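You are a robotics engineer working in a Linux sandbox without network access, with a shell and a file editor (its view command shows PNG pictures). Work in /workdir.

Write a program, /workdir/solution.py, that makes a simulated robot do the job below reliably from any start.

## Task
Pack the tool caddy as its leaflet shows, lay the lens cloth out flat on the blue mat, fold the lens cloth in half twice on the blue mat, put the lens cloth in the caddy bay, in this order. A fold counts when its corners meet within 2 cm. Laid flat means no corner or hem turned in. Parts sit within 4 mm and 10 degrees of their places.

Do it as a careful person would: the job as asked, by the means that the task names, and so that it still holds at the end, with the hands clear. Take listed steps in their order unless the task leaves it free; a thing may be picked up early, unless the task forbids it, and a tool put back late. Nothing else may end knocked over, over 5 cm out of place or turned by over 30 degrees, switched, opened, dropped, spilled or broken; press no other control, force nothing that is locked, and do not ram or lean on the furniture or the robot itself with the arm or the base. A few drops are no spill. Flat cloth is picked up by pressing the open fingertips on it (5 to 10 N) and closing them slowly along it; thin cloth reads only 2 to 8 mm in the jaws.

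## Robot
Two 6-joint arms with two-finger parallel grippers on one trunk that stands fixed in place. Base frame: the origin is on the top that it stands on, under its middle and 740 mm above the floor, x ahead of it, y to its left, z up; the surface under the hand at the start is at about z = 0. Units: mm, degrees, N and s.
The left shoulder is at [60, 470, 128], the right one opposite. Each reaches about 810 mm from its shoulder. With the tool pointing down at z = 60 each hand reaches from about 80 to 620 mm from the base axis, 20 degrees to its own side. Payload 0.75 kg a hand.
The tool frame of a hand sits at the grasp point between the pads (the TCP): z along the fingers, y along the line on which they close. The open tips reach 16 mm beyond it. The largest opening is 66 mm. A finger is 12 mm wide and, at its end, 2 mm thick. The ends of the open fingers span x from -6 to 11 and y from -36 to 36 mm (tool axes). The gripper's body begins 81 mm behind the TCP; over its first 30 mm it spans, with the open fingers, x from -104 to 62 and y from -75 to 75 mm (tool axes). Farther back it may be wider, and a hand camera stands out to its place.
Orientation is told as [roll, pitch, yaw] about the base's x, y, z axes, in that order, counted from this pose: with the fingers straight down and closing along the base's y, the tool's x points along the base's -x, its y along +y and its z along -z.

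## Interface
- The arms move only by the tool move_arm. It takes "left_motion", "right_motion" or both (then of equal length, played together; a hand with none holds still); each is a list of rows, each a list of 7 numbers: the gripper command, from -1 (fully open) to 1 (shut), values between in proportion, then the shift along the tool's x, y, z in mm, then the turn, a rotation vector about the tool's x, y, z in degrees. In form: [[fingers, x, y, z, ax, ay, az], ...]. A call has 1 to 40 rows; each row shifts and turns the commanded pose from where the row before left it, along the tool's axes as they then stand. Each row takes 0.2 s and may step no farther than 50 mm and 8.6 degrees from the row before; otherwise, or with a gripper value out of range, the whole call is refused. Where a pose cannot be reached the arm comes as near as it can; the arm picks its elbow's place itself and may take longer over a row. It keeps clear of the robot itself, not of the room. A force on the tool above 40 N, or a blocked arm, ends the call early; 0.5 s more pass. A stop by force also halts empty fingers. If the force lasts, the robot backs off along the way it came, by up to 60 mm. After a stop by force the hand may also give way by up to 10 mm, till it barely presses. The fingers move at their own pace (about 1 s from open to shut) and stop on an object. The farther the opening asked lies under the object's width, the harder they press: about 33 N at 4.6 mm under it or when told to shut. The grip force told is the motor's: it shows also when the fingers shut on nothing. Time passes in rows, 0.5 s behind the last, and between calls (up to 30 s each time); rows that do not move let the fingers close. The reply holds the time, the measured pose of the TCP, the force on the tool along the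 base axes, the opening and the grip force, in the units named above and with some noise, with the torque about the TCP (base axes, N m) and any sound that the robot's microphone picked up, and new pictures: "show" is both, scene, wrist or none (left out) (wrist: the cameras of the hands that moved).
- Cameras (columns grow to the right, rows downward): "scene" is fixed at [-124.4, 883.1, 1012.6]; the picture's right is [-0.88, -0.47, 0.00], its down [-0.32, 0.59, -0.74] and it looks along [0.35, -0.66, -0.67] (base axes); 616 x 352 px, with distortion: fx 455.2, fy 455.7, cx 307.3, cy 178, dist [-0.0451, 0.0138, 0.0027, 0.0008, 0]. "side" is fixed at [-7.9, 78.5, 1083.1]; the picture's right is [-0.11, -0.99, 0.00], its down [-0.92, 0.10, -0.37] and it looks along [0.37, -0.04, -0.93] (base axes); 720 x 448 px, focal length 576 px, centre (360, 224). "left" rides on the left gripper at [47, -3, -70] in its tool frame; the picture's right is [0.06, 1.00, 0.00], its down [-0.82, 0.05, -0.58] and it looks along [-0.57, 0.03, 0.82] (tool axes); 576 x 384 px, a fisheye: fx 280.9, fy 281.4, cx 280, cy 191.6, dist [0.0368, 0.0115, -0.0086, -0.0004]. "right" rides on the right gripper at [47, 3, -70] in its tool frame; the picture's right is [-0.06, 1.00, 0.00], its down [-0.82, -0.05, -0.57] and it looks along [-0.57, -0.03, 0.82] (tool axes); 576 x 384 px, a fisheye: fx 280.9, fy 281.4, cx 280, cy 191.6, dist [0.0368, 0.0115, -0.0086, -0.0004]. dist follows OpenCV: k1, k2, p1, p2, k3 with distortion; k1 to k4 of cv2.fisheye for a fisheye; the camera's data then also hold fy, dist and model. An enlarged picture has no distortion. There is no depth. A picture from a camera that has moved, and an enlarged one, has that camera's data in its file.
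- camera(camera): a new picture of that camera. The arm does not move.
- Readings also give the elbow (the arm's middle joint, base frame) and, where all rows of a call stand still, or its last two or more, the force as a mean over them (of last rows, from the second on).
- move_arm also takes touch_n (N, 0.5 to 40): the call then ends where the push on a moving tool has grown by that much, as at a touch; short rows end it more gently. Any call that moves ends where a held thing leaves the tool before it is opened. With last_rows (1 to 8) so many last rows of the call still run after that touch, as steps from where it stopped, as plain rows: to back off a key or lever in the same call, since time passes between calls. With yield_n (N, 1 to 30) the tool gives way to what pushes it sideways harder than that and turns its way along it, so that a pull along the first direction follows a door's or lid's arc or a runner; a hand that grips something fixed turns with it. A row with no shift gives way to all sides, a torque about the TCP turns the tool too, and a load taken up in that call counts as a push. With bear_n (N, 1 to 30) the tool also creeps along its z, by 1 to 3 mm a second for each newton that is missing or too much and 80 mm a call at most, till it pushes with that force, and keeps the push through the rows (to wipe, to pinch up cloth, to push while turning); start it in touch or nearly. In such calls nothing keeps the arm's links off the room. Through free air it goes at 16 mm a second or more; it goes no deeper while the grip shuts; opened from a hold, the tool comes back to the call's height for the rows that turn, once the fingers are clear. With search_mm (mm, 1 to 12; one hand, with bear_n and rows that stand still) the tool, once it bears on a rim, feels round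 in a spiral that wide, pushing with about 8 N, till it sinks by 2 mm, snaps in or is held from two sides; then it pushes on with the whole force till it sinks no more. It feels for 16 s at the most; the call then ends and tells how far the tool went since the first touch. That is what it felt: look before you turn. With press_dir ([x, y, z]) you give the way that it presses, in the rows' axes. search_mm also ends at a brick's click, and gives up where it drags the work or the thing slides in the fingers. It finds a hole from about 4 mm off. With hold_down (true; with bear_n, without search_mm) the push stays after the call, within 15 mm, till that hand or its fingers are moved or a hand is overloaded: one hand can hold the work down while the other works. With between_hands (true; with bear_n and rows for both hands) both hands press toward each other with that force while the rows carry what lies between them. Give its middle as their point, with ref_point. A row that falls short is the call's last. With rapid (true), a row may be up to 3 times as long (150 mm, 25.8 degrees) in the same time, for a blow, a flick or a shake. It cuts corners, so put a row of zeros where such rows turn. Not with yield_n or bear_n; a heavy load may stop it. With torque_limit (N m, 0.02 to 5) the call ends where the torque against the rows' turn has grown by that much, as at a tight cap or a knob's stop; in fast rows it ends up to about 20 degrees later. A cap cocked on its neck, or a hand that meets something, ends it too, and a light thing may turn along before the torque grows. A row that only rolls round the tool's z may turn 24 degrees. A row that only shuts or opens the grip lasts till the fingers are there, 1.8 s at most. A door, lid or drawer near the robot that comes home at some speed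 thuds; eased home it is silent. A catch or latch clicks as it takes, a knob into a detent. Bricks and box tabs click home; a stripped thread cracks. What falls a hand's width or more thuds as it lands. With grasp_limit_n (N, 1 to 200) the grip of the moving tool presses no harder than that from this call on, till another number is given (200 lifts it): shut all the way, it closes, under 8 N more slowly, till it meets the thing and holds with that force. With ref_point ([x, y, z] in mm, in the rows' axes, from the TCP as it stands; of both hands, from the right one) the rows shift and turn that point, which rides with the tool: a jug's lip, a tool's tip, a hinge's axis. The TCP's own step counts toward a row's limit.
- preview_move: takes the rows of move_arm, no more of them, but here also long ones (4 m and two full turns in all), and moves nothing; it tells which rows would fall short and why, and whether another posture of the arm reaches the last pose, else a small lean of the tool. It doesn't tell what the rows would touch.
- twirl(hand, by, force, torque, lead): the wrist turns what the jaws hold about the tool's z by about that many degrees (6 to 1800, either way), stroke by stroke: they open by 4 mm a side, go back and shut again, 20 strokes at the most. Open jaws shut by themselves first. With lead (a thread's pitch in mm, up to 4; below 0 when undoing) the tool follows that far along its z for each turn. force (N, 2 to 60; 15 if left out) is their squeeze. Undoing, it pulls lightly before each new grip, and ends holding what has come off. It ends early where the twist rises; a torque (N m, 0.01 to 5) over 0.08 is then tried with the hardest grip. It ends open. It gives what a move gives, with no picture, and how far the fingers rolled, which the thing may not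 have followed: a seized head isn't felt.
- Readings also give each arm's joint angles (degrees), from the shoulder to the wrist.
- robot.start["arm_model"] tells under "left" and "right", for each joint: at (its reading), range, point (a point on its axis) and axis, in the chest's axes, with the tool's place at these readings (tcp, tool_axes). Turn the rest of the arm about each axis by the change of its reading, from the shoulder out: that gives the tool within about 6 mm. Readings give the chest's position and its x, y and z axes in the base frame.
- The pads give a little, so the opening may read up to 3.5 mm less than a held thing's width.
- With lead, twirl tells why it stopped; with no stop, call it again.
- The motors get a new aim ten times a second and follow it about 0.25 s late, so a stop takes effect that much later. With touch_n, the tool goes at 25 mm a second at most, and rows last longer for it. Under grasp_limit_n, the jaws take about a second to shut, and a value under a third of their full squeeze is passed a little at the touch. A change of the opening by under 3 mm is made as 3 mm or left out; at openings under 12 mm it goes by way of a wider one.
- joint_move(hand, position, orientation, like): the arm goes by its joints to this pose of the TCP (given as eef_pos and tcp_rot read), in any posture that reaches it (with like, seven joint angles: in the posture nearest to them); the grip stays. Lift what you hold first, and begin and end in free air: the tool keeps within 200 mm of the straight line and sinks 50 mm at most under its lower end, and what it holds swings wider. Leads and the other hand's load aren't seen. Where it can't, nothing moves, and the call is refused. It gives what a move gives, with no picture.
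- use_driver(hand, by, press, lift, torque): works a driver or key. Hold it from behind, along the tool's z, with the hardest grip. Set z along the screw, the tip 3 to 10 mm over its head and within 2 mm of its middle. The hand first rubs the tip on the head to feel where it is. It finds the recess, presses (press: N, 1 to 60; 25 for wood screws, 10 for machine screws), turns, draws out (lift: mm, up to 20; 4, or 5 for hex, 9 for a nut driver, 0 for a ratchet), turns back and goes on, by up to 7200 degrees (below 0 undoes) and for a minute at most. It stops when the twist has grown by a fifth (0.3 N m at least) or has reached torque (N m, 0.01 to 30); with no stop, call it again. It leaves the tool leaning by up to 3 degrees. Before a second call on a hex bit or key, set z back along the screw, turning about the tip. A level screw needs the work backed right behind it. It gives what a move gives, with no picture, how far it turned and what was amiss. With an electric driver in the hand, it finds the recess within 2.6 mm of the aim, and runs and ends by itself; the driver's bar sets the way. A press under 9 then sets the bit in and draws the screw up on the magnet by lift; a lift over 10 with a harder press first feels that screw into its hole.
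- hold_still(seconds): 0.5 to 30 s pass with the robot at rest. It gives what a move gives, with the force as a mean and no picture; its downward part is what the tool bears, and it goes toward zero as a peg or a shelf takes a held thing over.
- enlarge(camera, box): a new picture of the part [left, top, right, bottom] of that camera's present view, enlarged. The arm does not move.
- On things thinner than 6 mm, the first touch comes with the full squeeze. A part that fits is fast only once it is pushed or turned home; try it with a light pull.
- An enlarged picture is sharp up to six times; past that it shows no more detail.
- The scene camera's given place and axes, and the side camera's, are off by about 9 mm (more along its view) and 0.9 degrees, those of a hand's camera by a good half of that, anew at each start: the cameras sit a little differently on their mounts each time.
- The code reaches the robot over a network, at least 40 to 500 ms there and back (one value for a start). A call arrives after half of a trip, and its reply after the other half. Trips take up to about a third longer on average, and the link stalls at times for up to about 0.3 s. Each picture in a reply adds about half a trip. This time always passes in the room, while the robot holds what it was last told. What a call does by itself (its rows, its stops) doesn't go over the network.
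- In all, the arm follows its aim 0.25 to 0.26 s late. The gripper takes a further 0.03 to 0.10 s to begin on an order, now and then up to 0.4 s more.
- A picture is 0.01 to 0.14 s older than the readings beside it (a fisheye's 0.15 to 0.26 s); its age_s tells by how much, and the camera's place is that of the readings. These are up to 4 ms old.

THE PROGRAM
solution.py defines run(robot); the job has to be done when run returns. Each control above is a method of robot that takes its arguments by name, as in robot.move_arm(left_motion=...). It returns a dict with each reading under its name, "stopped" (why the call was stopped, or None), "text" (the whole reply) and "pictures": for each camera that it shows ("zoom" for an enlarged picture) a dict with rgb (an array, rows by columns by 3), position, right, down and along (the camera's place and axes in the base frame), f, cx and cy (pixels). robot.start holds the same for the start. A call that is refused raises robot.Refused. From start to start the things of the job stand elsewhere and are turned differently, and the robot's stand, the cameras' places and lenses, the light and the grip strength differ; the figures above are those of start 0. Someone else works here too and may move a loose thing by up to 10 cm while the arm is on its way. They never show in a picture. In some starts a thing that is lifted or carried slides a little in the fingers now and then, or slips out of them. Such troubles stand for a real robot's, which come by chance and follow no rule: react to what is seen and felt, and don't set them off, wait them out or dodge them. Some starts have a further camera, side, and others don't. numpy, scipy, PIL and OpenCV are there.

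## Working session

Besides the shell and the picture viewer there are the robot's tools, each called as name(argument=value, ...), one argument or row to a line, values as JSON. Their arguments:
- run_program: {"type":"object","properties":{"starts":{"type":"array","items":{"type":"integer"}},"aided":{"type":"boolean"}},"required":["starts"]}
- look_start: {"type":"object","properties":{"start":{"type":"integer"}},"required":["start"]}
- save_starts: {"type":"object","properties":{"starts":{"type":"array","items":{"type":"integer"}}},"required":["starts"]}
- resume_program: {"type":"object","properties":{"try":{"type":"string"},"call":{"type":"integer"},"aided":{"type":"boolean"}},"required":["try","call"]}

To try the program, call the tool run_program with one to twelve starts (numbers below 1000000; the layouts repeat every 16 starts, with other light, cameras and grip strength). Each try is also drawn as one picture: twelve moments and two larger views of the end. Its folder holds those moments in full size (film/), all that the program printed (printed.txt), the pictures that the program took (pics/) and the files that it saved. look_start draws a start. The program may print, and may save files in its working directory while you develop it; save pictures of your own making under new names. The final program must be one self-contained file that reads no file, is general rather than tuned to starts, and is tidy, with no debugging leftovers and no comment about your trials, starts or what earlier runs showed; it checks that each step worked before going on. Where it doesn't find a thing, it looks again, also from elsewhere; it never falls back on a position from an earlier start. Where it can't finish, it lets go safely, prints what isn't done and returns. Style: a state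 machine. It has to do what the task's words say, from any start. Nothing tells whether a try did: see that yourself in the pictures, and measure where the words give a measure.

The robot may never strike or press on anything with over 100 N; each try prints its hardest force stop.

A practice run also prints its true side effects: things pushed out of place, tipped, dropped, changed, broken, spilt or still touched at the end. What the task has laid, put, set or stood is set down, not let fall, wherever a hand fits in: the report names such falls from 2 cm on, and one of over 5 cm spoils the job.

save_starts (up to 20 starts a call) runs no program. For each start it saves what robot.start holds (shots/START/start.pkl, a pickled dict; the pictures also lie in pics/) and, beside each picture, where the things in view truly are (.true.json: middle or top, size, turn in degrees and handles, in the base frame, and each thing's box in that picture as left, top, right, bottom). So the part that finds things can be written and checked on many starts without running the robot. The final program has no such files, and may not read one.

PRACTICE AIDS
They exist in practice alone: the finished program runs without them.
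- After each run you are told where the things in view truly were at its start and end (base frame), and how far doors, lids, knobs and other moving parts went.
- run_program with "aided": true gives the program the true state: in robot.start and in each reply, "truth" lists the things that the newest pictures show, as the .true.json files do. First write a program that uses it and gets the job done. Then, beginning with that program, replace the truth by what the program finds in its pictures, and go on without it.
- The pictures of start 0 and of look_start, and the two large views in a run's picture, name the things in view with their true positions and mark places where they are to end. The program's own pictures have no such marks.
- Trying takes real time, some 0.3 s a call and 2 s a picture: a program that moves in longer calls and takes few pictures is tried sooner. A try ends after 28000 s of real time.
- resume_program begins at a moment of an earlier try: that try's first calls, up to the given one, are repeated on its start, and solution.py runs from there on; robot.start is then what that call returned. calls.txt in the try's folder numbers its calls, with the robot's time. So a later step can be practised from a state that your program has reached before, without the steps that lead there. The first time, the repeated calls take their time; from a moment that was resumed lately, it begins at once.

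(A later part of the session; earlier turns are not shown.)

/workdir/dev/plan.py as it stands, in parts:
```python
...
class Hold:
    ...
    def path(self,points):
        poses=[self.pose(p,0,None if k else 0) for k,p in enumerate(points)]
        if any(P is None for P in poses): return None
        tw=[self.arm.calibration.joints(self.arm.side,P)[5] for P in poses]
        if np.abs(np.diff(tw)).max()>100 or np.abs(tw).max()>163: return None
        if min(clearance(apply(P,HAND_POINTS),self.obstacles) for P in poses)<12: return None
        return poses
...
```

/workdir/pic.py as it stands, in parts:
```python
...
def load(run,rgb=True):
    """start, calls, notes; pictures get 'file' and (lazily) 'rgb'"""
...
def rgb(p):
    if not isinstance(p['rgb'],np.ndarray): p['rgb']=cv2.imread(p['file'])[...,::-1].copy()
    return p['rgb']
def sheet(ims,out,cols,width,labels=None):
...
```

```bash
cd /workdir && cat dev/log.py dev/plan.py dev/cloth.py dev/cl10.py
```

```text
import pickle, time, base64
class Logged:
    def __init__(self, robot):
        self._robot=robot; self.start=robot.start; self.Refused=robot.Refused; self.calls=[]; self.notes=[]
    def __getattr__(self, name):
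        def call(**kw):
            r=getattr(self._robot,name)(**kw)
            slim=dict(r); slim['pictures']={k:{**v,'rgb':int(v['rgb'].sum())} for k,v in r.get('pictures',{}).items()}
            self.calls.append((name,kw,slim))
            if r.get('stopped'): print('  call',len(self.calls),name,'stopped:',r['stopped'][8:75])
            return r
        return call
    def note(self,*a): self.notes.append((len(self.calls),)+a)
    def save(self):
        pickle.dump((dict(self.start),self.calls,self.notes),open('log.pkl','wb'))
def snapshot(body):
    return dict(cal=body.calibration.__dict__, arms={a.side:(a.aim,a.grip,a.friction.__dict__) for a in (body.left,body.right)})
def restore(robot,snap):
    body=Workplace.__new__(Workplace); body.robot=robot; body.reply=robot.start
    body.calibration=Calibration.__new__(Calibration); body.calibration.__dict__.update(snap['cal'])
    body.left,body.right=(Arm(robot,body.calibration,s) for s in ('left','right'))
    for a in (body.left,body.right):
        a.aim,a.grip,f=snap['arms'][a.side]; a.friction.__dict__.update(f); a.lost=False
    body.locator=Locator(body.calibration)
    return body
def snap(body,tag=''):
    body.robot.note('snap',pickle.dumps(snapshot(body))); pass
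def begin(robot):
    if 'SNAP' in globals(): return restore(robot,pickle.loads(base64.b64decode(SNAP)))
    w=Workplace(robot); w.get_ready(); snap(w); return w
def shot(w,box=None,cam='side'):
    r=w.robot.enlarge(camera=cam,box=box) if box else w.robot.camera(camera=cam)
    c=truth(r,'lens cloth')
    if c: print(' [%d]'%len(w.robot.calls),' '.join('%d,%d,%d'%tuple(p) for p in c[0]['own_corners']),c[0]['lies_open'],int(c[0]['top_z']))
    return c[0] if c else None
def truth(reply,name):
    return [t for t in (reply.get('truth') or []) if t['name']==name]
def run(robot):
    np.set_printoptions(suppress=True,precision=2,linewidth=200)
    robot=Logged(robot)
    try: trial(robot)
    finally: robot.save()
def fingers_at(point,yaw,lean=0,roll=0,opening=0):
    ahead=about_z(yaw)[:,0]
    rotation=turn(ahead*roll)@hand_pose((0,0,0),yaw,ahead[:2]*lean)[:3,:3]
    return frame(point+(5*abs(rotation[2,0])+opening/2*abs(rotation[2,1]))*UP-rotation@TIP,rotation)
def room(w):
    c=w.caddy
    S=[block((-178,178),(-106,106),(0,27),500),block((-165,-8),(-62,96),(0,44),500),block((-112,-83),(-52,0),(0,61),500),block((-112,-83),(-94,-64),(0,91),500),block((-166,-12),(-94,-60),(0,47),500),
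       Solid(np.vstack([grid((196,390),(-192,235),(0,)),grid((348,390),(-192,235),(258,))]),500)]
    return [s.placed(c) for s in S]+[block((-500,900),(-900,900),(-50,0),500)]
class Hold:
    def __init__(self,arm,yaw,lean,obstacles): self.arm,self.yaw,self.lean,self.obstacles=arm,yaw,lean,obstacles
    def pose(self,point,opening=0,roll=None):
        out=unit(((point-self.arm.shoulder)@about_z(self.yaw))[:2])
        for a in np.arange(0,41 if roll is None else 19,2.0):
            P=fingers_at(point,self.yaw,self.lean+a*out[0]*0.5,a*out[1],opening) if roll is None else fingers_at(point,self.yaw,self.lean+a*np.sign(out[0]),roll,opening)
            if w_reach(self.arm,P)<588 and self.arm.reaches(P): return P
    def path(self,points):
        poses=[self.pose(p,0,None if k else 0) for k,p in enumerate(points)]
        if any(P is None for P in poses): return None
        tw=[self.arm.calibration.joints(self.arm.side,P)[5] for P in poses]
        if np.abs(np.diff(tw)).max()>100 or np.abs(tw).max()>163: return None
        if min(clearance(apply(P,HAND_POINTS),self.obstacles) for P in poses)<12: return None
        return poses
def arm_points(arm,P,opening):
    j=arm.calibration.joints(arm.side,P); wrist=P[:3,3]-HAND_LENGTH*P[:3,2]
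    return wrist-np.linspace(0,FOREARM,11)[:,None]*(about_z(j[0])@about_y(j[1]+j[2]))[:,2]
def gap(a,P,b,Q,opening):
    A,B=arm_points(a,P,opening),arm_points(b,Q,opening); SP,SQ=hand_solids(P,opening),hand_solids(Q,opening)
    return min(clearance(hand_points(P,opening),SQ),clearance(A,SQ)-32,clearance(B,SP)-32,np.linalg.norm(A[:,None]-B,axis=2).min()-64)
def plan(w,tracks,ways,obstacles=None):
    obstacles=room(w) if obstacles is None else obstacles; options={}
    for arm,points in tracks.items():
        options[arm]=[]
        for side,lean in itertools.product((1,-1),span(32,4)):
            h=Hold(arm,heading(ways[arm])+90*side,lean,obstacles); poses=h.path(points)
            if poses: options[arm].append((lean**2+0.5*max(180-tilt_of(P) for P in poses)**2+abs(arm.calibration.joints(arm.side,poses[0])[5]),h,poses))
        if not options[arm]: print('  no plan',arm.side,np.round(points[0])); return None
    for combo in sorted(itertools.product(*options.values()),key=lambda c:sum(o[0] for o in c)):
        if len(combo)==2:
            (_,a,A),(_,b,B)=combo
            if any(gap(a.arm,P,b.arm,Q,45)<18 for P,Q in zip(A,B)): continue
        print('  plan',[(h.arm.side[0],round(wrap(h.yaw)),int(h.lean),[round(180-tilt_of(P)) for P in ps]) for _,h,ps in combo]); return {h.arm:h for _,h,_ in combo}
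    print('  no pair')
def reach_over(w,goals,height=70):
    """both hands to poses above the cloth"""
    for a,P in goals.items():
        if np.linalg.norm(a.pose[:3,3]-P[:3,3])>150 or abs(wrap(yaw_of(a.pose)-yaw_of(P)))>30:
            back=unit((a.shoulder-P[:3,3])*(1,1,0))*60*(len(goals)>1); w.travel(a,moved(P,back+(height+20)*UP),height=110)
    together(w,{a:[raised(a.pose,max(0,height-a.pose[2,3])),raised(P,height),raised(P,30)] for a,P in goals.items()},pace=30,look=True)
def gather(w,holds,hems,ways,G,W,anchored=True,roll=0,floor=2.8,rows=6):
    """inner finger G from the hem point, outer finger W before it"""
    goals={}
    for a,h in holds.items():
        s=np.sign(about_z(h.yaw)[:,1]@ways[a])
        goals[a]=h.pose(flat(hems[a]+ways[a]*(G-W/2),floor),W,s*roll); a.set_opening(W)
        if goals[a] is None: print('  !! far'); goals[a]=fingers_at(flat(hems[a]+ways[a]*(G-W/2),floor),h.yaw,h.lean+18*np.sign(h.lean),s*roll,W)
    reach_over(w,goals); depth=press(w,goals)
    if depth is None: return False
    sh=np.r_[np.linspace(0,1,rows+1)[1:]]; g0={a:a.grip for a in goals}
    paths={a:[moved(P,ways[a]*W/2*s*anchored-(depth[a]+W/2*s*np.sin(np.radians(roll)))*UP) for s in sh] for a,P in goals.items()}
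    if not w.follow(paths,free=False,look=True,grips={a:g0[a]+(1-g0[a])*sh for a in goals}):
        ends={a:raised(p[-1],depth[a]) for a,p in paths.items()}; press(w,ends,depth); grip(w,list(goals),0,1)
    print('  closed',*[(a.side[0],a.opening,((a.tip-hems[a])@ways[a]).round(1),a.tip[2].round(1),a.force[2]) for a in goals])
    together(w,{a:[raised(a.pose,16)] for a in goals},pace=8,look=True)
    print('  holds',*[(a.side[0],a.opening) for a in goals]); return all(a.opening>0.6 for a in goals)
def lead(w,holds,tracks,opening=0,**k):
    return together(w,{a:[h.pose(p,opening) for p in tracks[a]] for a,h in holds.items()},**k)
def unroll(w,holds,ends,way,z,length):
    grip(w,list(holds),50,1,look=True)
    lead(w,holds,{a:[flat(ends[a],z),flat(ends[a]+way*length,z)] for a in holds},50,pace=10,look=True)
    together(w,{a:[raised(a.pose,20),a.pose@frame((0,0,-85))] for a in holds},pace=25)
def watcher(w):
    maty=round((w.mat[1,3]-40)/50)*50+40; cam='side' if 'side' in w.robot.start['pictures'] else 'scene'; p=w.robot.start['pictures'][cam]
    d=grid((200,570),(maty-390,maty+160),(0,))-p['position']; px=np.c_[d@p['right'],d@p['down']]/(d@p['along'])[:,None]*p['f']+(p['cx'],p['cy'])
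    box=[int(v) for v in np.r_[np.maximum(px.min(0),0),np.minimum(px.max(0),np.array(p['rgb'].shape[1::-1])-1)]]
    def see(tag=''):
        r=w.robot.enlarge(camera=cam,box=box); c=truth(r,'lens cloth')[0]; C=own(w,c,maty)
        print(' [%d]'%len(w.robot.calls),tag,' '.join('%d,%d,%d'%tuple(p) for p in C),c['lies_open'],int(c['top_z']))
        return C,c['lies_open']
    return see,maty
def tips(point,yaw,lean=(0,0)):
    P=hand_pose(point,yaw,lean)@frame(-TIP)
    return raised(P,5*abs(P[2,0]))
def reach_tips(arm,point,yaw,least=0,way=None,most=66,avoid=(),width=0):
    way=unit(np.subtract(point,arm.shoulder)[:2]) if way is None else np.array(way,float)[:2]
    for a in np.arange(least,most+1,2.0):
        P=tips(point,yaw,way*a)
        if arm.reaches(P) and w_reach(arm,P)<588 and min(clearance(hand_points(raised(P,h),width),avoid) for h in (0,30,60))>10: return P
    print('  !! unreachable',arm.side,point); return P
def w_reach(arm,P): return np.linalg.norm(P[:3,3]-200*P[:3,2]-arm.shoulder)
def together(w,goals,pace=15,**k):
    paths={a:[] for a in goals}; last={a:a.pose for a in goals}
    for i in range(len(next(iter(goals.values())))):
        n=max(len(a.line(last[a],g[i],pace)) for a,g in goals.items())
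        for a,g in goals.items():
            paths[a]+=a.line(last[a],g[i],pace,count=n); last[a]=g[i]
    if len(goals)==2:
        gap=min(clearance(hand_points(p,w.left.opening),hand_solids(q,w.right.opening)) for p,q in zip(paths[w.left],paths[w.right]))
        if gap<12: print('  !! hand gap',round(gap))
    return w.follow(paths,**k)
def press(w,goals,depth=None):
    if depth is None:
        depth={a:4/a.stiffness for a in goals}
        if not together(w,{a:[raised(P,5)] for a,P in goals.items()},pace=10): return None
    for k in range(5):
        if not w.follow({a:[raised(P,-depth[a])] for a,P in goals.items()},free=False): return None
        todo=[a for a in goals if not 8<a.force[2]<22]
        if not todo: break
        for a in todo: depth[a]+=np.clip((12-a.force[2])/a.stiffness,-4,4)
    return depth
def grip(w,arms,width,rows=3,**k):
    g=1-2*width/66
    return w.play({a:[a.aim]*(rows+2*(width==0)) for a in arms},grips={a:np.linspace(a.grip,g,rows+1)[1:] for a in arms},**k)
def pinch(w,goals,rows=2):
    depth=press(w,goals)
    if depth is None: return False
    if not grip(w,list(goals),0,rows):
        press(w,goals,depth); grip(w,list(goals),0,1)
    together(w,{a:[raised(P,12)] for a,P in goals.items()},pace=8,look=True)
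    print('  holds',*[(a.side[0],a.opening) for a in goals]); return all(a.opening>0.7 for a in goals)
MATBOX=[170,140,430,370]
def own(w,c,maty=190):
    return apply(w.mat@inverse(upright(370,maty)),np.array(c['own_corners']))
def flat(p,z): return np.array([p[0],p[1],z],float)
def seer(w):
    maty=round((w.mat[1,3]-40)/50)*50+40
    def see(say=True):
        r=w.robot.enlarge(camera='side',box=[150,100,520,380]); c=truth(r,'lens cloth')[0]; C=own(w,c,maty)
        if say: print(' [%d]'%len(w.robot.calls),' '.join('%d,%d,%d'%tuple(p) for p in C),c['lies_open'],int(c['top_z']))
        return C,c['lies_open']
    return see
def scrape_pose(edge,inward,W,outside,roll,yaw,lean=0,floor=2.0):
    """outer fingertip on the floor, `outside` beyond the edge; lean about the closing line"""
    ahead=about_z(yaw)[:,0]
    Rm=turn(np.cross(inward,UP)*roll)@hand_pose((0,0,0),yaw,ahead[:2]*lean)[:3,:3]
    sgn=-np.sign(Rm[:,1]@inward)
    tip=flat(edge-inward*outside,floor+5*abs(Rm[2,0]))
    return frame(tip-Rm@(TIP+(0,sgn*W/2,0)),Rm)
VARIANTS=[dict(one=(37,32,True,0),many=(32,44,True,4),hover=4,flip=0),dict(one=(30,42,True,2),many=(32,44,True,4),hover=3,flip=1),
          dict(one=(37,32,False,0),many=(40,50,False,4),hover=4,flip=1),dict(one=(24,36,True,2),many=(40,52,True,4),hover=2,flip=0)]
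def survey(w,maty):
    R=w.right; toW=w.caddy@inverse(upright(392,maty-280)); found={}
    for P in [gaze((150,-250,0),330,70,-25),gaze((310,-350,0),330,25,-20),gaze((330,-540,0),330,-15,-20),gaze((520,-540,0),330,-10,-10),gaze((660,-470,0),330,0,0),gaze((500,-360,0),330,15,-10)]:
        w.travel(R,P,look=True); w.robot.note('survey')
        for t in w.reply.get('truth') or []:
            if t['name'] in ('solder pump','tip pack','pocket multimeter','meter battery','flux bottle','solder spool','tip cleaner','wire spool'): found[tuple(t['centre'])]=t
    for t in sorted(found.values(),key=lambda t:-t['centre'][0]):
        p=flat(apply(toW,t['centre']),max(t['size'][2]+45,95)); b=heading(p-R.shoulder)
        yaw=b if t['size'][0]==t['size'][1] else b+wrap(t['yaw']-b,180)
        P=reach_tips(R,p,yaw,most=36)
        if R.reaches(P) and clearance(hand_points(P,66),room(w)[5:])>10: w.travel(R,P,look=True,height=max(120,p[2]+15)); w.robot.note('close',t)
def trial(robot):
    w=begin(robot); R,L=w.right,w.left; m=w.mat[:3,3]; see,maty=watcher(w); X,Y=np.eye(3)[:2]
    C=np.array(truth(robot.start,'lens cloth')[0]['own_corners'])
    layout=LAYOUT[tuple(truth(robot.start,"solder pump")[0]["centre"][:2])]; V=VARIANTS[{0:0,5:1,1:0,2:1,6:2,10:3,3:0,4:1,7:2,8:2,9:3,11:3}[layout]]; print(V,maty)
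    survey(w,maty)
    def overview(tag):
        together(w,{R:[tips((260,m[1]-330,200),20)],L:[raised(L.pose,max(0,130-L.pose[2,3]))]},pace=45); w.travel(L,gaze(m-(20,20,0),370,-60,-25,slant=40),look=True)
        w.travel(L,tips((260,m[1]+260,200),-40)); r=see(tag); snap(w); return r
    C=apply(w.caddy@inverse(upright(392,maty-280)),C)
    end=(C[2]+C[3])/2; along=unit((C[0]+C[1])/2-end); spot=end+16*along; spot[2]=1; yaw=heading(-along)
    P=tips(spot,yaw); w.travel(R,raised(P,50),look=True); pinch(w,{R:P},3)
    w.move(R,raised(P,30),tips(spot+(-90,0,150),yaw),reach_tips(R,(330,-350,350),yaw,20),pace=30)
    hd=-15 if maty>150 else -5; d=about_z(hd)[:,0]; wide=np.array([245,m[1]-(55 if maty>150 else 35),0])
    def at(s,z): return reach_tips(R,wide+s*d+z*UP,hd)
    w.move(R,at(-60,340),swing=True,pace=35)
    w.move(R,*[at(s,z) for s,z in [(-60,245),(-10,210),(60,155),(140,80),(200,30),(222,12)]],pace=25); grip(w,[R],50,1)
    w.move(R,R.pose@frame((0,0,-80)),pace=25)
    C,op=overview('strip')
    def hem(C,way):
        i=int(np.argmin([(C[k]+C[(k+1)%4])@way for k in range(4)])); a,b=i,(i+1)%4; na,nb=(i-1)%4,(i+2)%4
        return (a,na,b,nb) if (C[a]-C[b])@np.cross(UP,way)>0 else (b,nb,a,na)
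    def corner(c,n,left):
        way=unit((C[n]-C[c])*(1,1,0)); return flat(C[c]+np.cross(UP,way)*(-11 if left else 11),2),way
    def take(holds,corners):
        spec=V['one']
        for attempt in range(3):
            hw={a:corner(*v) for a,v in corners.items()}
            gather(w,{a:holds[a] for a in corners},{a:v[0] for a,v in hw.items()},{a:v[1] for a,v in hw.items()},*spec,floor=2+0.8*(spec[0]>spec[1]))
            corners={a:v for a,v in corners.items() if a.opening<0.6}
            if not corners: return spec[0]
            C[:]=see('missed')[0]; spec=(37+8*attempt,32+8*attempt,False,0)
        raise SystemExit
    def lay_tracks(G):
        yr=m[1]-140+11+(10 if maty<150 else 0); far=m[0]-140+240-G; e=37-G
        pts=[(240,150),(190,255+e),(145,250+e),(195,205+e),(285+e/2,140+e/2),(365+e,70),(far-25,28),(far,10)]
        return {R:[np.array([x,yr,z]) for x,z in pts],L:[np.array([x,yr+221-5*(k==0),z]) for k,(x,z) in enumerate(pts)]}
    for it in range(3):
        l,ln,r,rn=hem(C,X); print('LAY')
        if it==0 or op<0.7:
            p,way=corner(l,ln,True); holds={L:Hold(L,heading(way)-90,12,[])}; V1=V['one']; V['one']=(37,32,False,0); take(holds,{L:(l,ln,True)})
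            pivot=C[ln]; t0=L.tip; y0=holds[L].yaw
            w.move(L,*[tips(flat(pivot+about_z(-a)@(t0-pivot),8),y0-a*0.8,about_z(y0-a*0.8)[:2,0]*(12+a/4)) for a in np.linspace(0,(50 if maty>150 else 58)*(it==0),6)],pace=14,look=True); C,_=see('fan')
            p,way=corner(r,rn,False)
            holds[R]=Hold(R,heading(way)+90,16,[]); G=take(holds,{R:(r,rn,False)}); V['one']=V1
            holds={R:Hold(R,90,12,[]),L:Hold(L,-90,12,[])}
        else:
            hw={L:corner(l,ln,True),R:corner(r,rn,False)}; T=lay_tracks(37)
            holds=plan(w,{a:[hw[a][0]]+T[a] for a in (L,R)},{a:hw[a][1] for a in (L,R)})
            G=take(holds,{L:(l,ln,True),R:(r,rn,False)})
            for h in holds.values(): h.yaw=90*np.sign(wrap(h.yaw))
        T=lay_tracks(G); together(w,{L:[raised(L.pose,30)],R:[raised(R.pose,30)]},pace=20)
        lead(w,holds,{a:t[:3] for a,t in T.items()},pace=28); print('  hang',(L.tip-R.tip).round(),L.force[1],R.force[1],L.opening,R.opening)
        lead(w,holds,{a:t[3:] for a,t in T.items()},pace=22); unroll(w,holds,{a:t[-1] for a,t in T.items()},X,3+V['hover'],G+15)
        C,op=overview('laid'); sides=[np.linalg.norm(C[k]-C[k-1]) for k in range(4)]; print('  sides',np.round(sides))
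        if op>0.97 and min(sides)>230: break
    print('FOLD1'); n,nn,f,fn=hem(C,Y); G=V['one'][0]
    for near,far in ((R,L),(L,R))[::1 if maty>100 else -1]:
        ids={near:(n,nn,True),far:(f,fn,False)}; hw={a:corner(*v) for a,v in ids.items()}; way=unit(hw[R][1]+hw[L][1]); yf=m[1]-25
        def spot(a,y,z): return flat(hw[a][0]+way*(y-hw[a][0][1])/way[1],z)
        pull={a:[spot(a,hw[a][0][1]+G+8,50),spot(a,hw[a][0][1]+G-10,85),spot(a,yf-163-37+G*0+0,90)] for a in ids}
        pull={a:t[:2]+[spot(a,yf-163-(37-G),90)] for a,t in pull.items()}
        arc=lambda end:[flat(end-way*s,z) for s,z in ((88,85),(55,62),(18,27),(0,11))]
        holds=plan(w,{a:[hw[a][0]+way*16]+pull[a]+arc(spot(a,yf-G,0))+[spot(a,yf+20,20)] for a in ids},{a:way for a in ids})
        if holds: break
    G=take(holds,ids); lead(w,holds,pull,pace=18,look=True); C,_=see('pulled')
    ends={near:C[nn]-way*(G-2)+unit(C[fn]-C[nn])*11,far:C[fn]-way*(G-2)+unit(C[nn]-C[fn])*11}
    lead(w,holds,{a:arc(e) for a,e in ends.items()},pace=18); see('down'); unroll(w,holds,ends,way,4.5+V['hover'],G+15)
    C,op=overview('fold1'); print('RESULT1',(C[n]-C[nn]).round(),(C[f]-C[fn]).round())
    G,W,anch,roll=V['many']; way=unit((C[n]+C[nn]-C[f]-C[fn])*(1,1,0)); right=np.cross(UP,way); pairs=((f,fn),(n,nn))
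    spine=min((C[a]+C[b])@right/2 for a,b in pairs)+118
    def place(s,t): return flat(way*s+right*t,2)
    sf=min(C[f]@way,C[fn]@way); sn=(C[n]+C[nn])@way/2; short=abs((C[f]-C[fn])@way)
    hems={L:place(sf,max(C[f]@right,C[fn]@right)+11),R:place(sf,(C[f]+C[fn])@right/2+118-12)}; G+=short/2; W+=short/2
    shift=((C[n]+C[nn]-C[f]-C[fn])@right)/2*right
    ends={a:p+way*(sn-sf-(G-short/2-3))+shift for a,p in hems.items()}
    def arc2(start,goal,end):
        d=np.linalg.norm((goal-start)[:2]); return [flat(start+(goal-start)*s,h*d+z) for s,h,z in [(.12,.16,10),(.35,.36,8),(.5,.42,8),(.65,.34,8),(.88,.12,end),(1,0,end)]]
    T={a:arc2(hems[a]+way*G,ends[a],15) for a in (L,R)}
    holds=plan(w,{a:[hems[a]+way*10]+T[a]+[flat(ends[a]+way*50,10)] for a in (L,R)},{L:way,R:way})
    gather(w,holds,hems,{L:way,R:way},G,W,anch,roll,2)
    lead(w,holds,{a:t[:3] for a,t in T.items()},pace=16,look=True); see('up'); lead(w,holds,{a:t[3:] for a,t in T.items()},pace=16); unroll(w,holds,ends,way,8+V['hover'],G+15)
    C,op=overview('fold2'); print('RESULT2',round(max(np.linalg.norm((a-b)[:2]) for a in C for b in C)))
    G,W,anch,roll=V['many']; G+=10; W+=10; diag=unit(right-way); aside=np.cross(UP,diag); spot=flat(diag*(C@diag).min()+aside*(C@aside).mean(),2); bay=apply(w.caddy,(90,0,0)); length=165-G
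    out=unit((1,-1,0))*(1 if V['flip'] else -1); tail=bay-out*78
    T=[flat(spot+diag*(G+s),z) for s,z in ((10,50),(55,110),(100,length+25))]+[flat(tail+out*s,z) for s,z in ((-5,length+50),(-5,length+8),(45,length*0.7),(length-25,40),(length,20))]
    holds=plan(w,{R:[spot+diag*10]+T},{R:diag}); gather(w,holds,{R:spot},{R:diag},G,W,anch,roll,2)
    lead(w,holds,{R:T[:3]},pace=18,look=True); see('hangs'); lead(w,holds,{R:[raised(frame(T[2]),25)[:3,3]]+T[3:]},pace=18); see('in bay')
    grip(w,[R],24,2,look=True); w.move(R,R.pose@frame((0,0,-90)),look=True); w.park(R)
    C,op=see('end'); print('RESULT3',round(max(np.linalg.norm((a-b)[:2]) for a in C for b in C)),(C.mean(0)-bay).round())
```

```bash
cd /workdir && cat build.py pic.py tv.py fake.py dry10.py lay.py calls.py crops.py; cat dev/layouts.py | cut -c1-300; nproc; ls runs
```

```text
import sys,glob,pickle,base64
s=''.join(open(f).read() for f in sorted(glob.glob('/workdir/src/*.py')))
open('/workdir/lib.py','w').write(s)
for f in sys.argv[1:]:
    if '@' in f:   # run@call : embed the snapshot taken at that call
        run,call=f.split('@'); notes=pickle.load(open(f'/workdir/runs/{run}/log.pkl','rb'))[2]
        blob=[n[2] for n in notes if n[1]=='snap' and n[0]==int(call)][-1]
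        s+='\n\nSNAP=%r\n'%base64.b64encode(blob)
    else: s+='\n\n'+open(f).read()
open('/workdir/solution.py','w').write(s)
compile(s,'solution.py','exec')
import sys,glob,pickle,os,cv2,numpy as np
def load(run,rgb=True):
    """start, calls, notes; pictures get 'file' and (lazily) 'rgb'"""
    d=run if os.path.isdir(run) else 'runs/'+run
    st,calls,notes=pickle.load(open(d+'/log.pkl','rb'))
    files={}
    for f in sorted(glob.glob(d+'/pics/*.png'),key=lambda f:int(os.path.basename(f).split('_')[0])):
        n,cam=os.path.basename(f)[:-4].split('_',1); files.setdefault(cam,[]).append(f)
    need={}
    for c in calls:
        for cam,p in c[2]['pictures'].items(): need.setdefault(cam,[]).append(p)
    for cam,ps in need.items():
        for p,f in zip(ps,files[cam][-len(ps):]): p['file']=f
    return st,calls,notes
def rgb(p):
    if not isinstance(p['rgb'],np.ndarray): p['rgb']=cv2.imread(p['file'])[...,::-1].copy()
    return p['rgb']
def sheet(ims,out,cols,width,labels=None):
    cell=width//cols; rs=[cv2.resize(i,(cell,int(i.shape[0]*cell/i.shape[1])),interpolation=cv2.INTER_AREA if cell<i.shape[1] else cv2.INTER_CUBIC) for i in ims]
    rows=[]
    for k in range(0,len(rs),cols):
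        h=max(i.shape[0] for i in rs[k:k+cols]); row=np.zeros((h,cell*cols,3),np.uint8)
        for j,i in enumerate(rs[k:k+cols]):
            row[:i.shape[0],j*cell:(j+1)*cell]=i
            if labels: cv2.putText(row,str(labels[k+j]),(j*cell+4,14),0,0.5,(255,0,255),1)
        rows.append(row)
    cv2.imwrite(out,np.vstack(rows)[...,::-1])
if __name__=='__main__':   # pic.py run cols width sel...   sel: N | A-B | cam:A-B
    out='tmp/a.png'
    if os.path.exists(out): os.remove(out)
    st,calls,notes=load(sys.argv[1]); ims=[];lab=[]
    for s in sys.argv[4:]:
        cam,_,s=s.rpartition(':'); a,_,b=s.partition('-')
        for n in range(int(a),min(int(b or a),len(calls))+1):
            for c,p in calls[n-1][2]['pictures'].items():
                if not cam or c in cam.split(','): ims.append(rgb(p)); lab.append(f'{n} {c}')
    print(len(ims),'pictures'); sheet(ims,out,int(sys.argv[2]),int(sys.argv[3]),lab)
"""tv.py out cols width run:calls ... : top views of the mat from the fixed camera's enlarged pictures / wrist pictures"""
import sys,pic,pickle,re
from lib import *
def calib(notes):
    cal=Calibration.__new__(Calibration); cal.__dict__.update(pickle.loads([n for n in notes if n[1]=='snap'][0][2])['cal']); return cal
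def picture(cal,r,side):
    p=r['pictures'][side]; pic.rgb(p); j=backward(cal.shoulder[side],read_pose(r,side)); T=cal.tool(side,j)
    return Picture(p,side,j,r[side+'_grip_width'],T,T@cal.camera_in_tool(side))
def topview(cal,r,cam,half=175,cell=1.0,centre=None):
    m=cal.place('mat')[:3,3] if centre is None else centre; pts=level(grid(m[0]+span(half,cell)[::-1],m[1]+span(half,cell)[::-1]),3); n=int(len(pts)**.5)
    p=r['pictures'][cam]; im=pic.rgb(p)
    if cam=='zoom':
        d=pts-p['position']; px=np.c_[d@p['right'],d@p['down']]/(d@p['along'])[:,None]*p['f']+(p['cx'],p['cy'])
    else: px=picture(cal,r,cam).project(pts)
    return cv2.remap(im,px.reshape(n,n,2).astype(np.float32),None,cv2.INTER_CUBIC)
if __name__=='__main__':
    ims=[];lab=[]
    for a in sys.argv[4:]:
        run,cam,sel=a.split(':'); st,calls,notes=pic.load(run); cal=calib(notes)
        zs=[n+1 for n,c in enumerate(calls) if cam in c[2]['pictures']]
        for s in sel.split(','):
            ns=[zs[int(s[1:])]] if s[0]=='#' and int(s[1:])<len(zs) else [] if s[0]=='#' else [n for n in zs if int(s.split('-')[0])<=n<=int(s.split('-')[-1])]
            for n in ns: ims.append(topview(cal,calls[n-1][2],cam)); lab.append(f'{run[9:]}:{n}')
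    pic.sheet(ims,sys.argv[1],int(sys.argv[2]),int(sys.argv[3]),lab)
"""kinematic stand-in for dry runs of solution.py (catches exceptions, checks plans)"""
import pickle,sys,numpy as np,lay
import solution as S
from solution import *
class Refused(Exception): pass
class Fake:
    Refused=Refused
    def __init__(self,s):
        self.start=pickle.load(open(f'shots/{s}/start.pkl','rb')); self.things=lay.things(s); self.start['truth']=self.things; self.t=0; self.n=0
        self.cmd={a:read_pose(self.start,a) for a in('left','right')}; self.g={'left':-1,'right':-1}
    def reply(self,show=()):
        r=dict(stopped=None,text='',time_s=self.t,truth=self.things,pictures={c:self.start['pictures'][c] for c in show})
        for a,P in self.cmd.items():
            pen=max(0,2-apply(P,TIP)[2]); P=raised(P,pen); k=min(5.0,3.5e5/np.sum((P[:2,3]-(60,470 if a=='left' else -470))**2))
            r[a+'_eef_pos']=P[:3,3].tolist(); r[a+'_tcp_rot']=Rotation.from_matrix(P[:3,:3]@POINTING_DOWN).as_euler('xyz',degrees=True).tolist()
            r[a+'_force']=[0,0,pen*k+3*(pen>0)]; r[a+'_grip_width']=max(1.8,33*(1-self.g[a])); r[a+'_grip_force']=0
        return r
    def move_arm(self,show=None,**k):
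        ms={a:k[a+'_motion'] for a in self.cmd if a+'_motion' in k}; self.n+=1
        for a,rows in ms.items():
            assert 0<len(rows)<=40
            for r in rows:
                assert np.linalg.norm(r[1:4])<=50 and np.linalg.norm(r[4:])<=8.6 and abs(r[0])<=1,r
                self.cmd[a]=self.cmd[a]@step(r[1:]); self.g[a]=r[0]
        self.t+=0.2*len(rows)+0.8; return self.reply(ms if show else ())
    def joint_move(self,hand,position,orientation):
        self.cmd[hand]=frame(position,Rotation.from_euler('xyz',orientation,degrees=True).as_matrix()@POINTING_DOWN); return self.reply()
    def enlarge(self,**k): return self.reply()
def begin(robot):
    Friction.BASE=Friction.BASE*0; Friction.PER_LOAD=Friction.PER_LOAD*0
    w=S.Workplace(robot); w.calibration.state[:]=0; y=[t for t in robot.start['truth'] if t['name']=='blue mat'][0]['top'][1]
    w.calibration.put('mat',upright(370,y)); w.calibration.put('caddy',upright(392,y-280))
    for a in (w.left,w.right): a.lost=False
    return w
from fake import *
import fake
def watcher(w):
    y=w.mat[1,3]; r=y-140+10*(y<150); n=[0]
    def see(tag):
        print('see',tag,w.robot._robot.t,w.robot._robot.n)
        if tag=='laid': n[0]+=1
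        C={'strip':[(240,y+20),(230,y-90),(470,y-80),(470,y-40)],'fan':[(340,y+150),(250,y-60),(470,y-80),(470,y-40)],'laid':[(230,r+240),(230,r),(470,r),(470,r+240)],
           'pulled':[(230,y-25),(230,r),(470,r),(470,y-25)],'fold1':[(230,y-25),(232,y-29),(472,y-22),(470,y-25)],'fold2':[(230,y-25),(232,y-29),(232,y-22),(235,y-25)]}.get(tag,[(0,0)]*4)
        return level(np.array(C),3),0.9 if n[0]==1 else 1.0
    return see,y
S.watcher=watcher; S.begin=fake.begin; S.Logged.save=lambda s:0
for s in map(int,sys.argv[1:]): print('=====',s); S.run(Fake(s))
import json,glob,numpy as np,cv2,pickle
PARTS=('solder pump','tip pack','pocket multimeter','meter battery','flux bottle','solder spool','tip cleaner','wire spool')
def things(s):
    T={}
    for f in glob.glob(f'/workdir/shots/{s}/pics/*.true.json'):
        d=json.load(open(f)); d=d if isinstance(d,list) else d.get('things',d)
        for t in d: T[(t['name'],tuple(np.round(t.get('centre',t.get('top',[0,0,0])))))]=t
    return list(T.values())
if __name__=='__main__':
    tiles=[]
    for s in range(16):
        im=np.full((400,400,3),255,np.uint8); P=lambda p:(int(-p[1]*0.5+40),int(385-p[0]*0.5))
        T=things(s); cy=[t for t in T if t['name']=='caddy bay'][0]['top'][1]
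        cv2.rectangle(im,P((214,cy+106)),P((570,cy-106)),(0,140,255),1); cv2.rectangle(im,P((588,cy+235)),P((740,cy-192)),(150,150,150),1)
        cv2.circle(im,P((60,-470)),300,(200,200,200)); cv2.circle(im,P((60,-470)),25,(0,0,0)); cv2.line(im,P((-50,cy-468)),P((775,cy-468)),(0,0,0))
        n=0
        for t in T:
            if t['name'] in PARTS:
                n+=1; c=t['centre']; a=np.radians(t['yaw']); R=np.array([[np.cos(a),-np.sin(a)],[np.sin(a),np.cos(a)]])
                pts=[P(R@(np.array(t['size'][:2])/2*q)+c[:2]) for q in((1,1),(1,-1),(-1,-1),(-1,1))]
                col={'solder pump':(0,160,0),'tip pack':(160,0,160),'pocket multimeter':(0,200,220),'meter battery':(0,100,255),'flux bottle':(0,0,255),'solder spool':(255,0,0),'tip cleaner':(120,120,120),'wire spool':(0,0,0)}[t['name']]
                if t['size'][0]==t['size'][1]: cv2.circle(im,P(c),int(t['size'][0]/4),col,-1)
                else: cv2.fillPoly(im,[np.array(pts)],col)
            if t['name']=='lens cloth': cv2.polylines(im,[np.array([P(p) for p in t['own_corners']])],True,(0,190,190),2)
        cv2.putText(im,f'{s} n={n} cy={cy}',(4,14),0,0.5,(0,0,0)); cv2.rectangle(im,(0,0),(399,399),(0,0,0)); tiles.append(im)
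    cv2.imwrite('tmp/a.png',np.vstack([np.hstack(tiles[k:k+4]) for k in range(0,16,4)]))
import sys,pic,pickle
from lib import *
np.set_printoptions(suppress=True,precision=1,linewidth=200)
st,calls,notes=pic.load(sys.argv[1]); a,b=map(int,sys.argv[2].split('-'))
sn=[n for n in notes if n[1]=='snap']
cal=Calibration.__new__(Calibration); cal.__dict__.update(pickle.loads(sn[0][2])['cal'])
for n in range(a,min(b,len(calls))+1):
    name,kw,r=calls[n-1]
    if 'left_eef_pos' not in r: continue
    out=f"{n} {name} t={r['time_s']}"
    for s in ('left','right'):
        if s+'_motion' in kw or kw.get('hand')==s:
            T=cal.tool(s,backward(cal.shoulder[s],read_pose(r,s)))
            out+=f" | {s[0]}{len(kw.get(s+'_motion',()))} tip{apply(T,TIP)} z{T[:3,2].round(2).tolist()} F{np.array(r[s+'_force'])} o{r[s+'_grip_width']}"
    print(out,(r['stopped'] or '')[:60])
"""crops.py out cols width run:cam:A-B ... : crops round the yellow cloth"""
import sys,pic,cv2,numpy as np
def crop(im,pad=22):
    hsv=cv2.cvtColor(im,cv2.COLOR_RGB2HSV); m=((hsv[...,0]>19)&(hsv[...,0]<33)&(hsv[...,1]>110)).astype(np.uint8)
    n,l,s,c=cv2.connectedComponentsWithStats(cv2.dilate(m,np.ones((9,9))))
    if n<2: return im
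    k=1+s[1:,4].argmax(); x,y,w,h=s[k,:4]; S=max(w,h)+2*pad; cx,cy=x+w//2,y+h//2
    im=cv2.copyMakeBorder(im,500,500,500,500,0); return im[cy+500-S//2:cy+500+S//2,cx+500-S//2:cx+500+S//2]
if __name__=='__main__':
    ims=[];lab=[]
    for a in sys.argv[4:]:
        run,cam,rng=a.split(':'); st,calls,notes=pic.load(run)
        for r in rng.split(','):
          lo,_,hi=r.partition('-')
          for n in range(int(lo),min(int(hi or lo),len(calls))+1):
            for c,p in calls[n-1][2]['pictures'].items():
                if c in cam.split(','): ims.append(crop(pic.rgb(p))); lab.append(f'{run[9:]}:{n}')
    pic.sheet(ims,sys.argv[1],int(sys.argv[2]),int(sys.argv[3]),lab)
LAYOUT={(511.0, -397.0): 0, (423.0, -408.0): 1, (672.0, -514.0): 2, (458.0, -351.0): 3, (493.0, -337.0): 4, (439.0, -313.0): 5, (428.0, -392.0): 6, (439.0, -334.0): 7, (470.0, -368.0): 8, (666.0, -552.0): 9, (454.0, -391.0): 10, (515.0, -421.0): 11, (542.0, -578.0): 12, (306.0, -391.0): 13, (496.0, 
2
002_start0
004_start0
004_start1
004_start10
004_start4
005_start0
006_start0
006_start1
006_start2
007_start0
008_start0
009_start0
010_start0
011_start0
012_start0
012_start1
012_start3
012_start5
012_start6
012_start8
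013_start0
013_start1
013_start3
013_start5
013_start6
013_start8
014_start0
014_start1
014_start3
014_start5
014_start6
014_start8
015_start0
015_start1
015_start3
015_start5
015_start6
015_start8
016_start8
017_start0
017_start1
017_start10
017_start11
017_start2
017_start3
017_start4
017_start5
017_start6
017_start7
017_start8
017_start9
```

```bash
cd /workdir && cat > tmp/sv.py <<'E'
import sys; sys.path.insert(0,'/workdir')
import pic
ims=[];lab=[]
for s in map(int,sys.argv[1:]):
    st,calls,notes=pic.load(f'017_start{s}')
    for n in notes:
        if n[1]=='survey':
            ims.append(pic.rgb(calls[n[0]-1][2]['pictures']['right'])); lab.append(f'{s}:{n[0]}')
pic.sheet(ims,'tmp/a.png',3,1728,lab)
E
python3 tmp/sv.py 3 6; python3 lay.py; cp tmp/a.png tmp/lay.png; python3 tmp/sv.py 3 6
```

```text
(no output)
```

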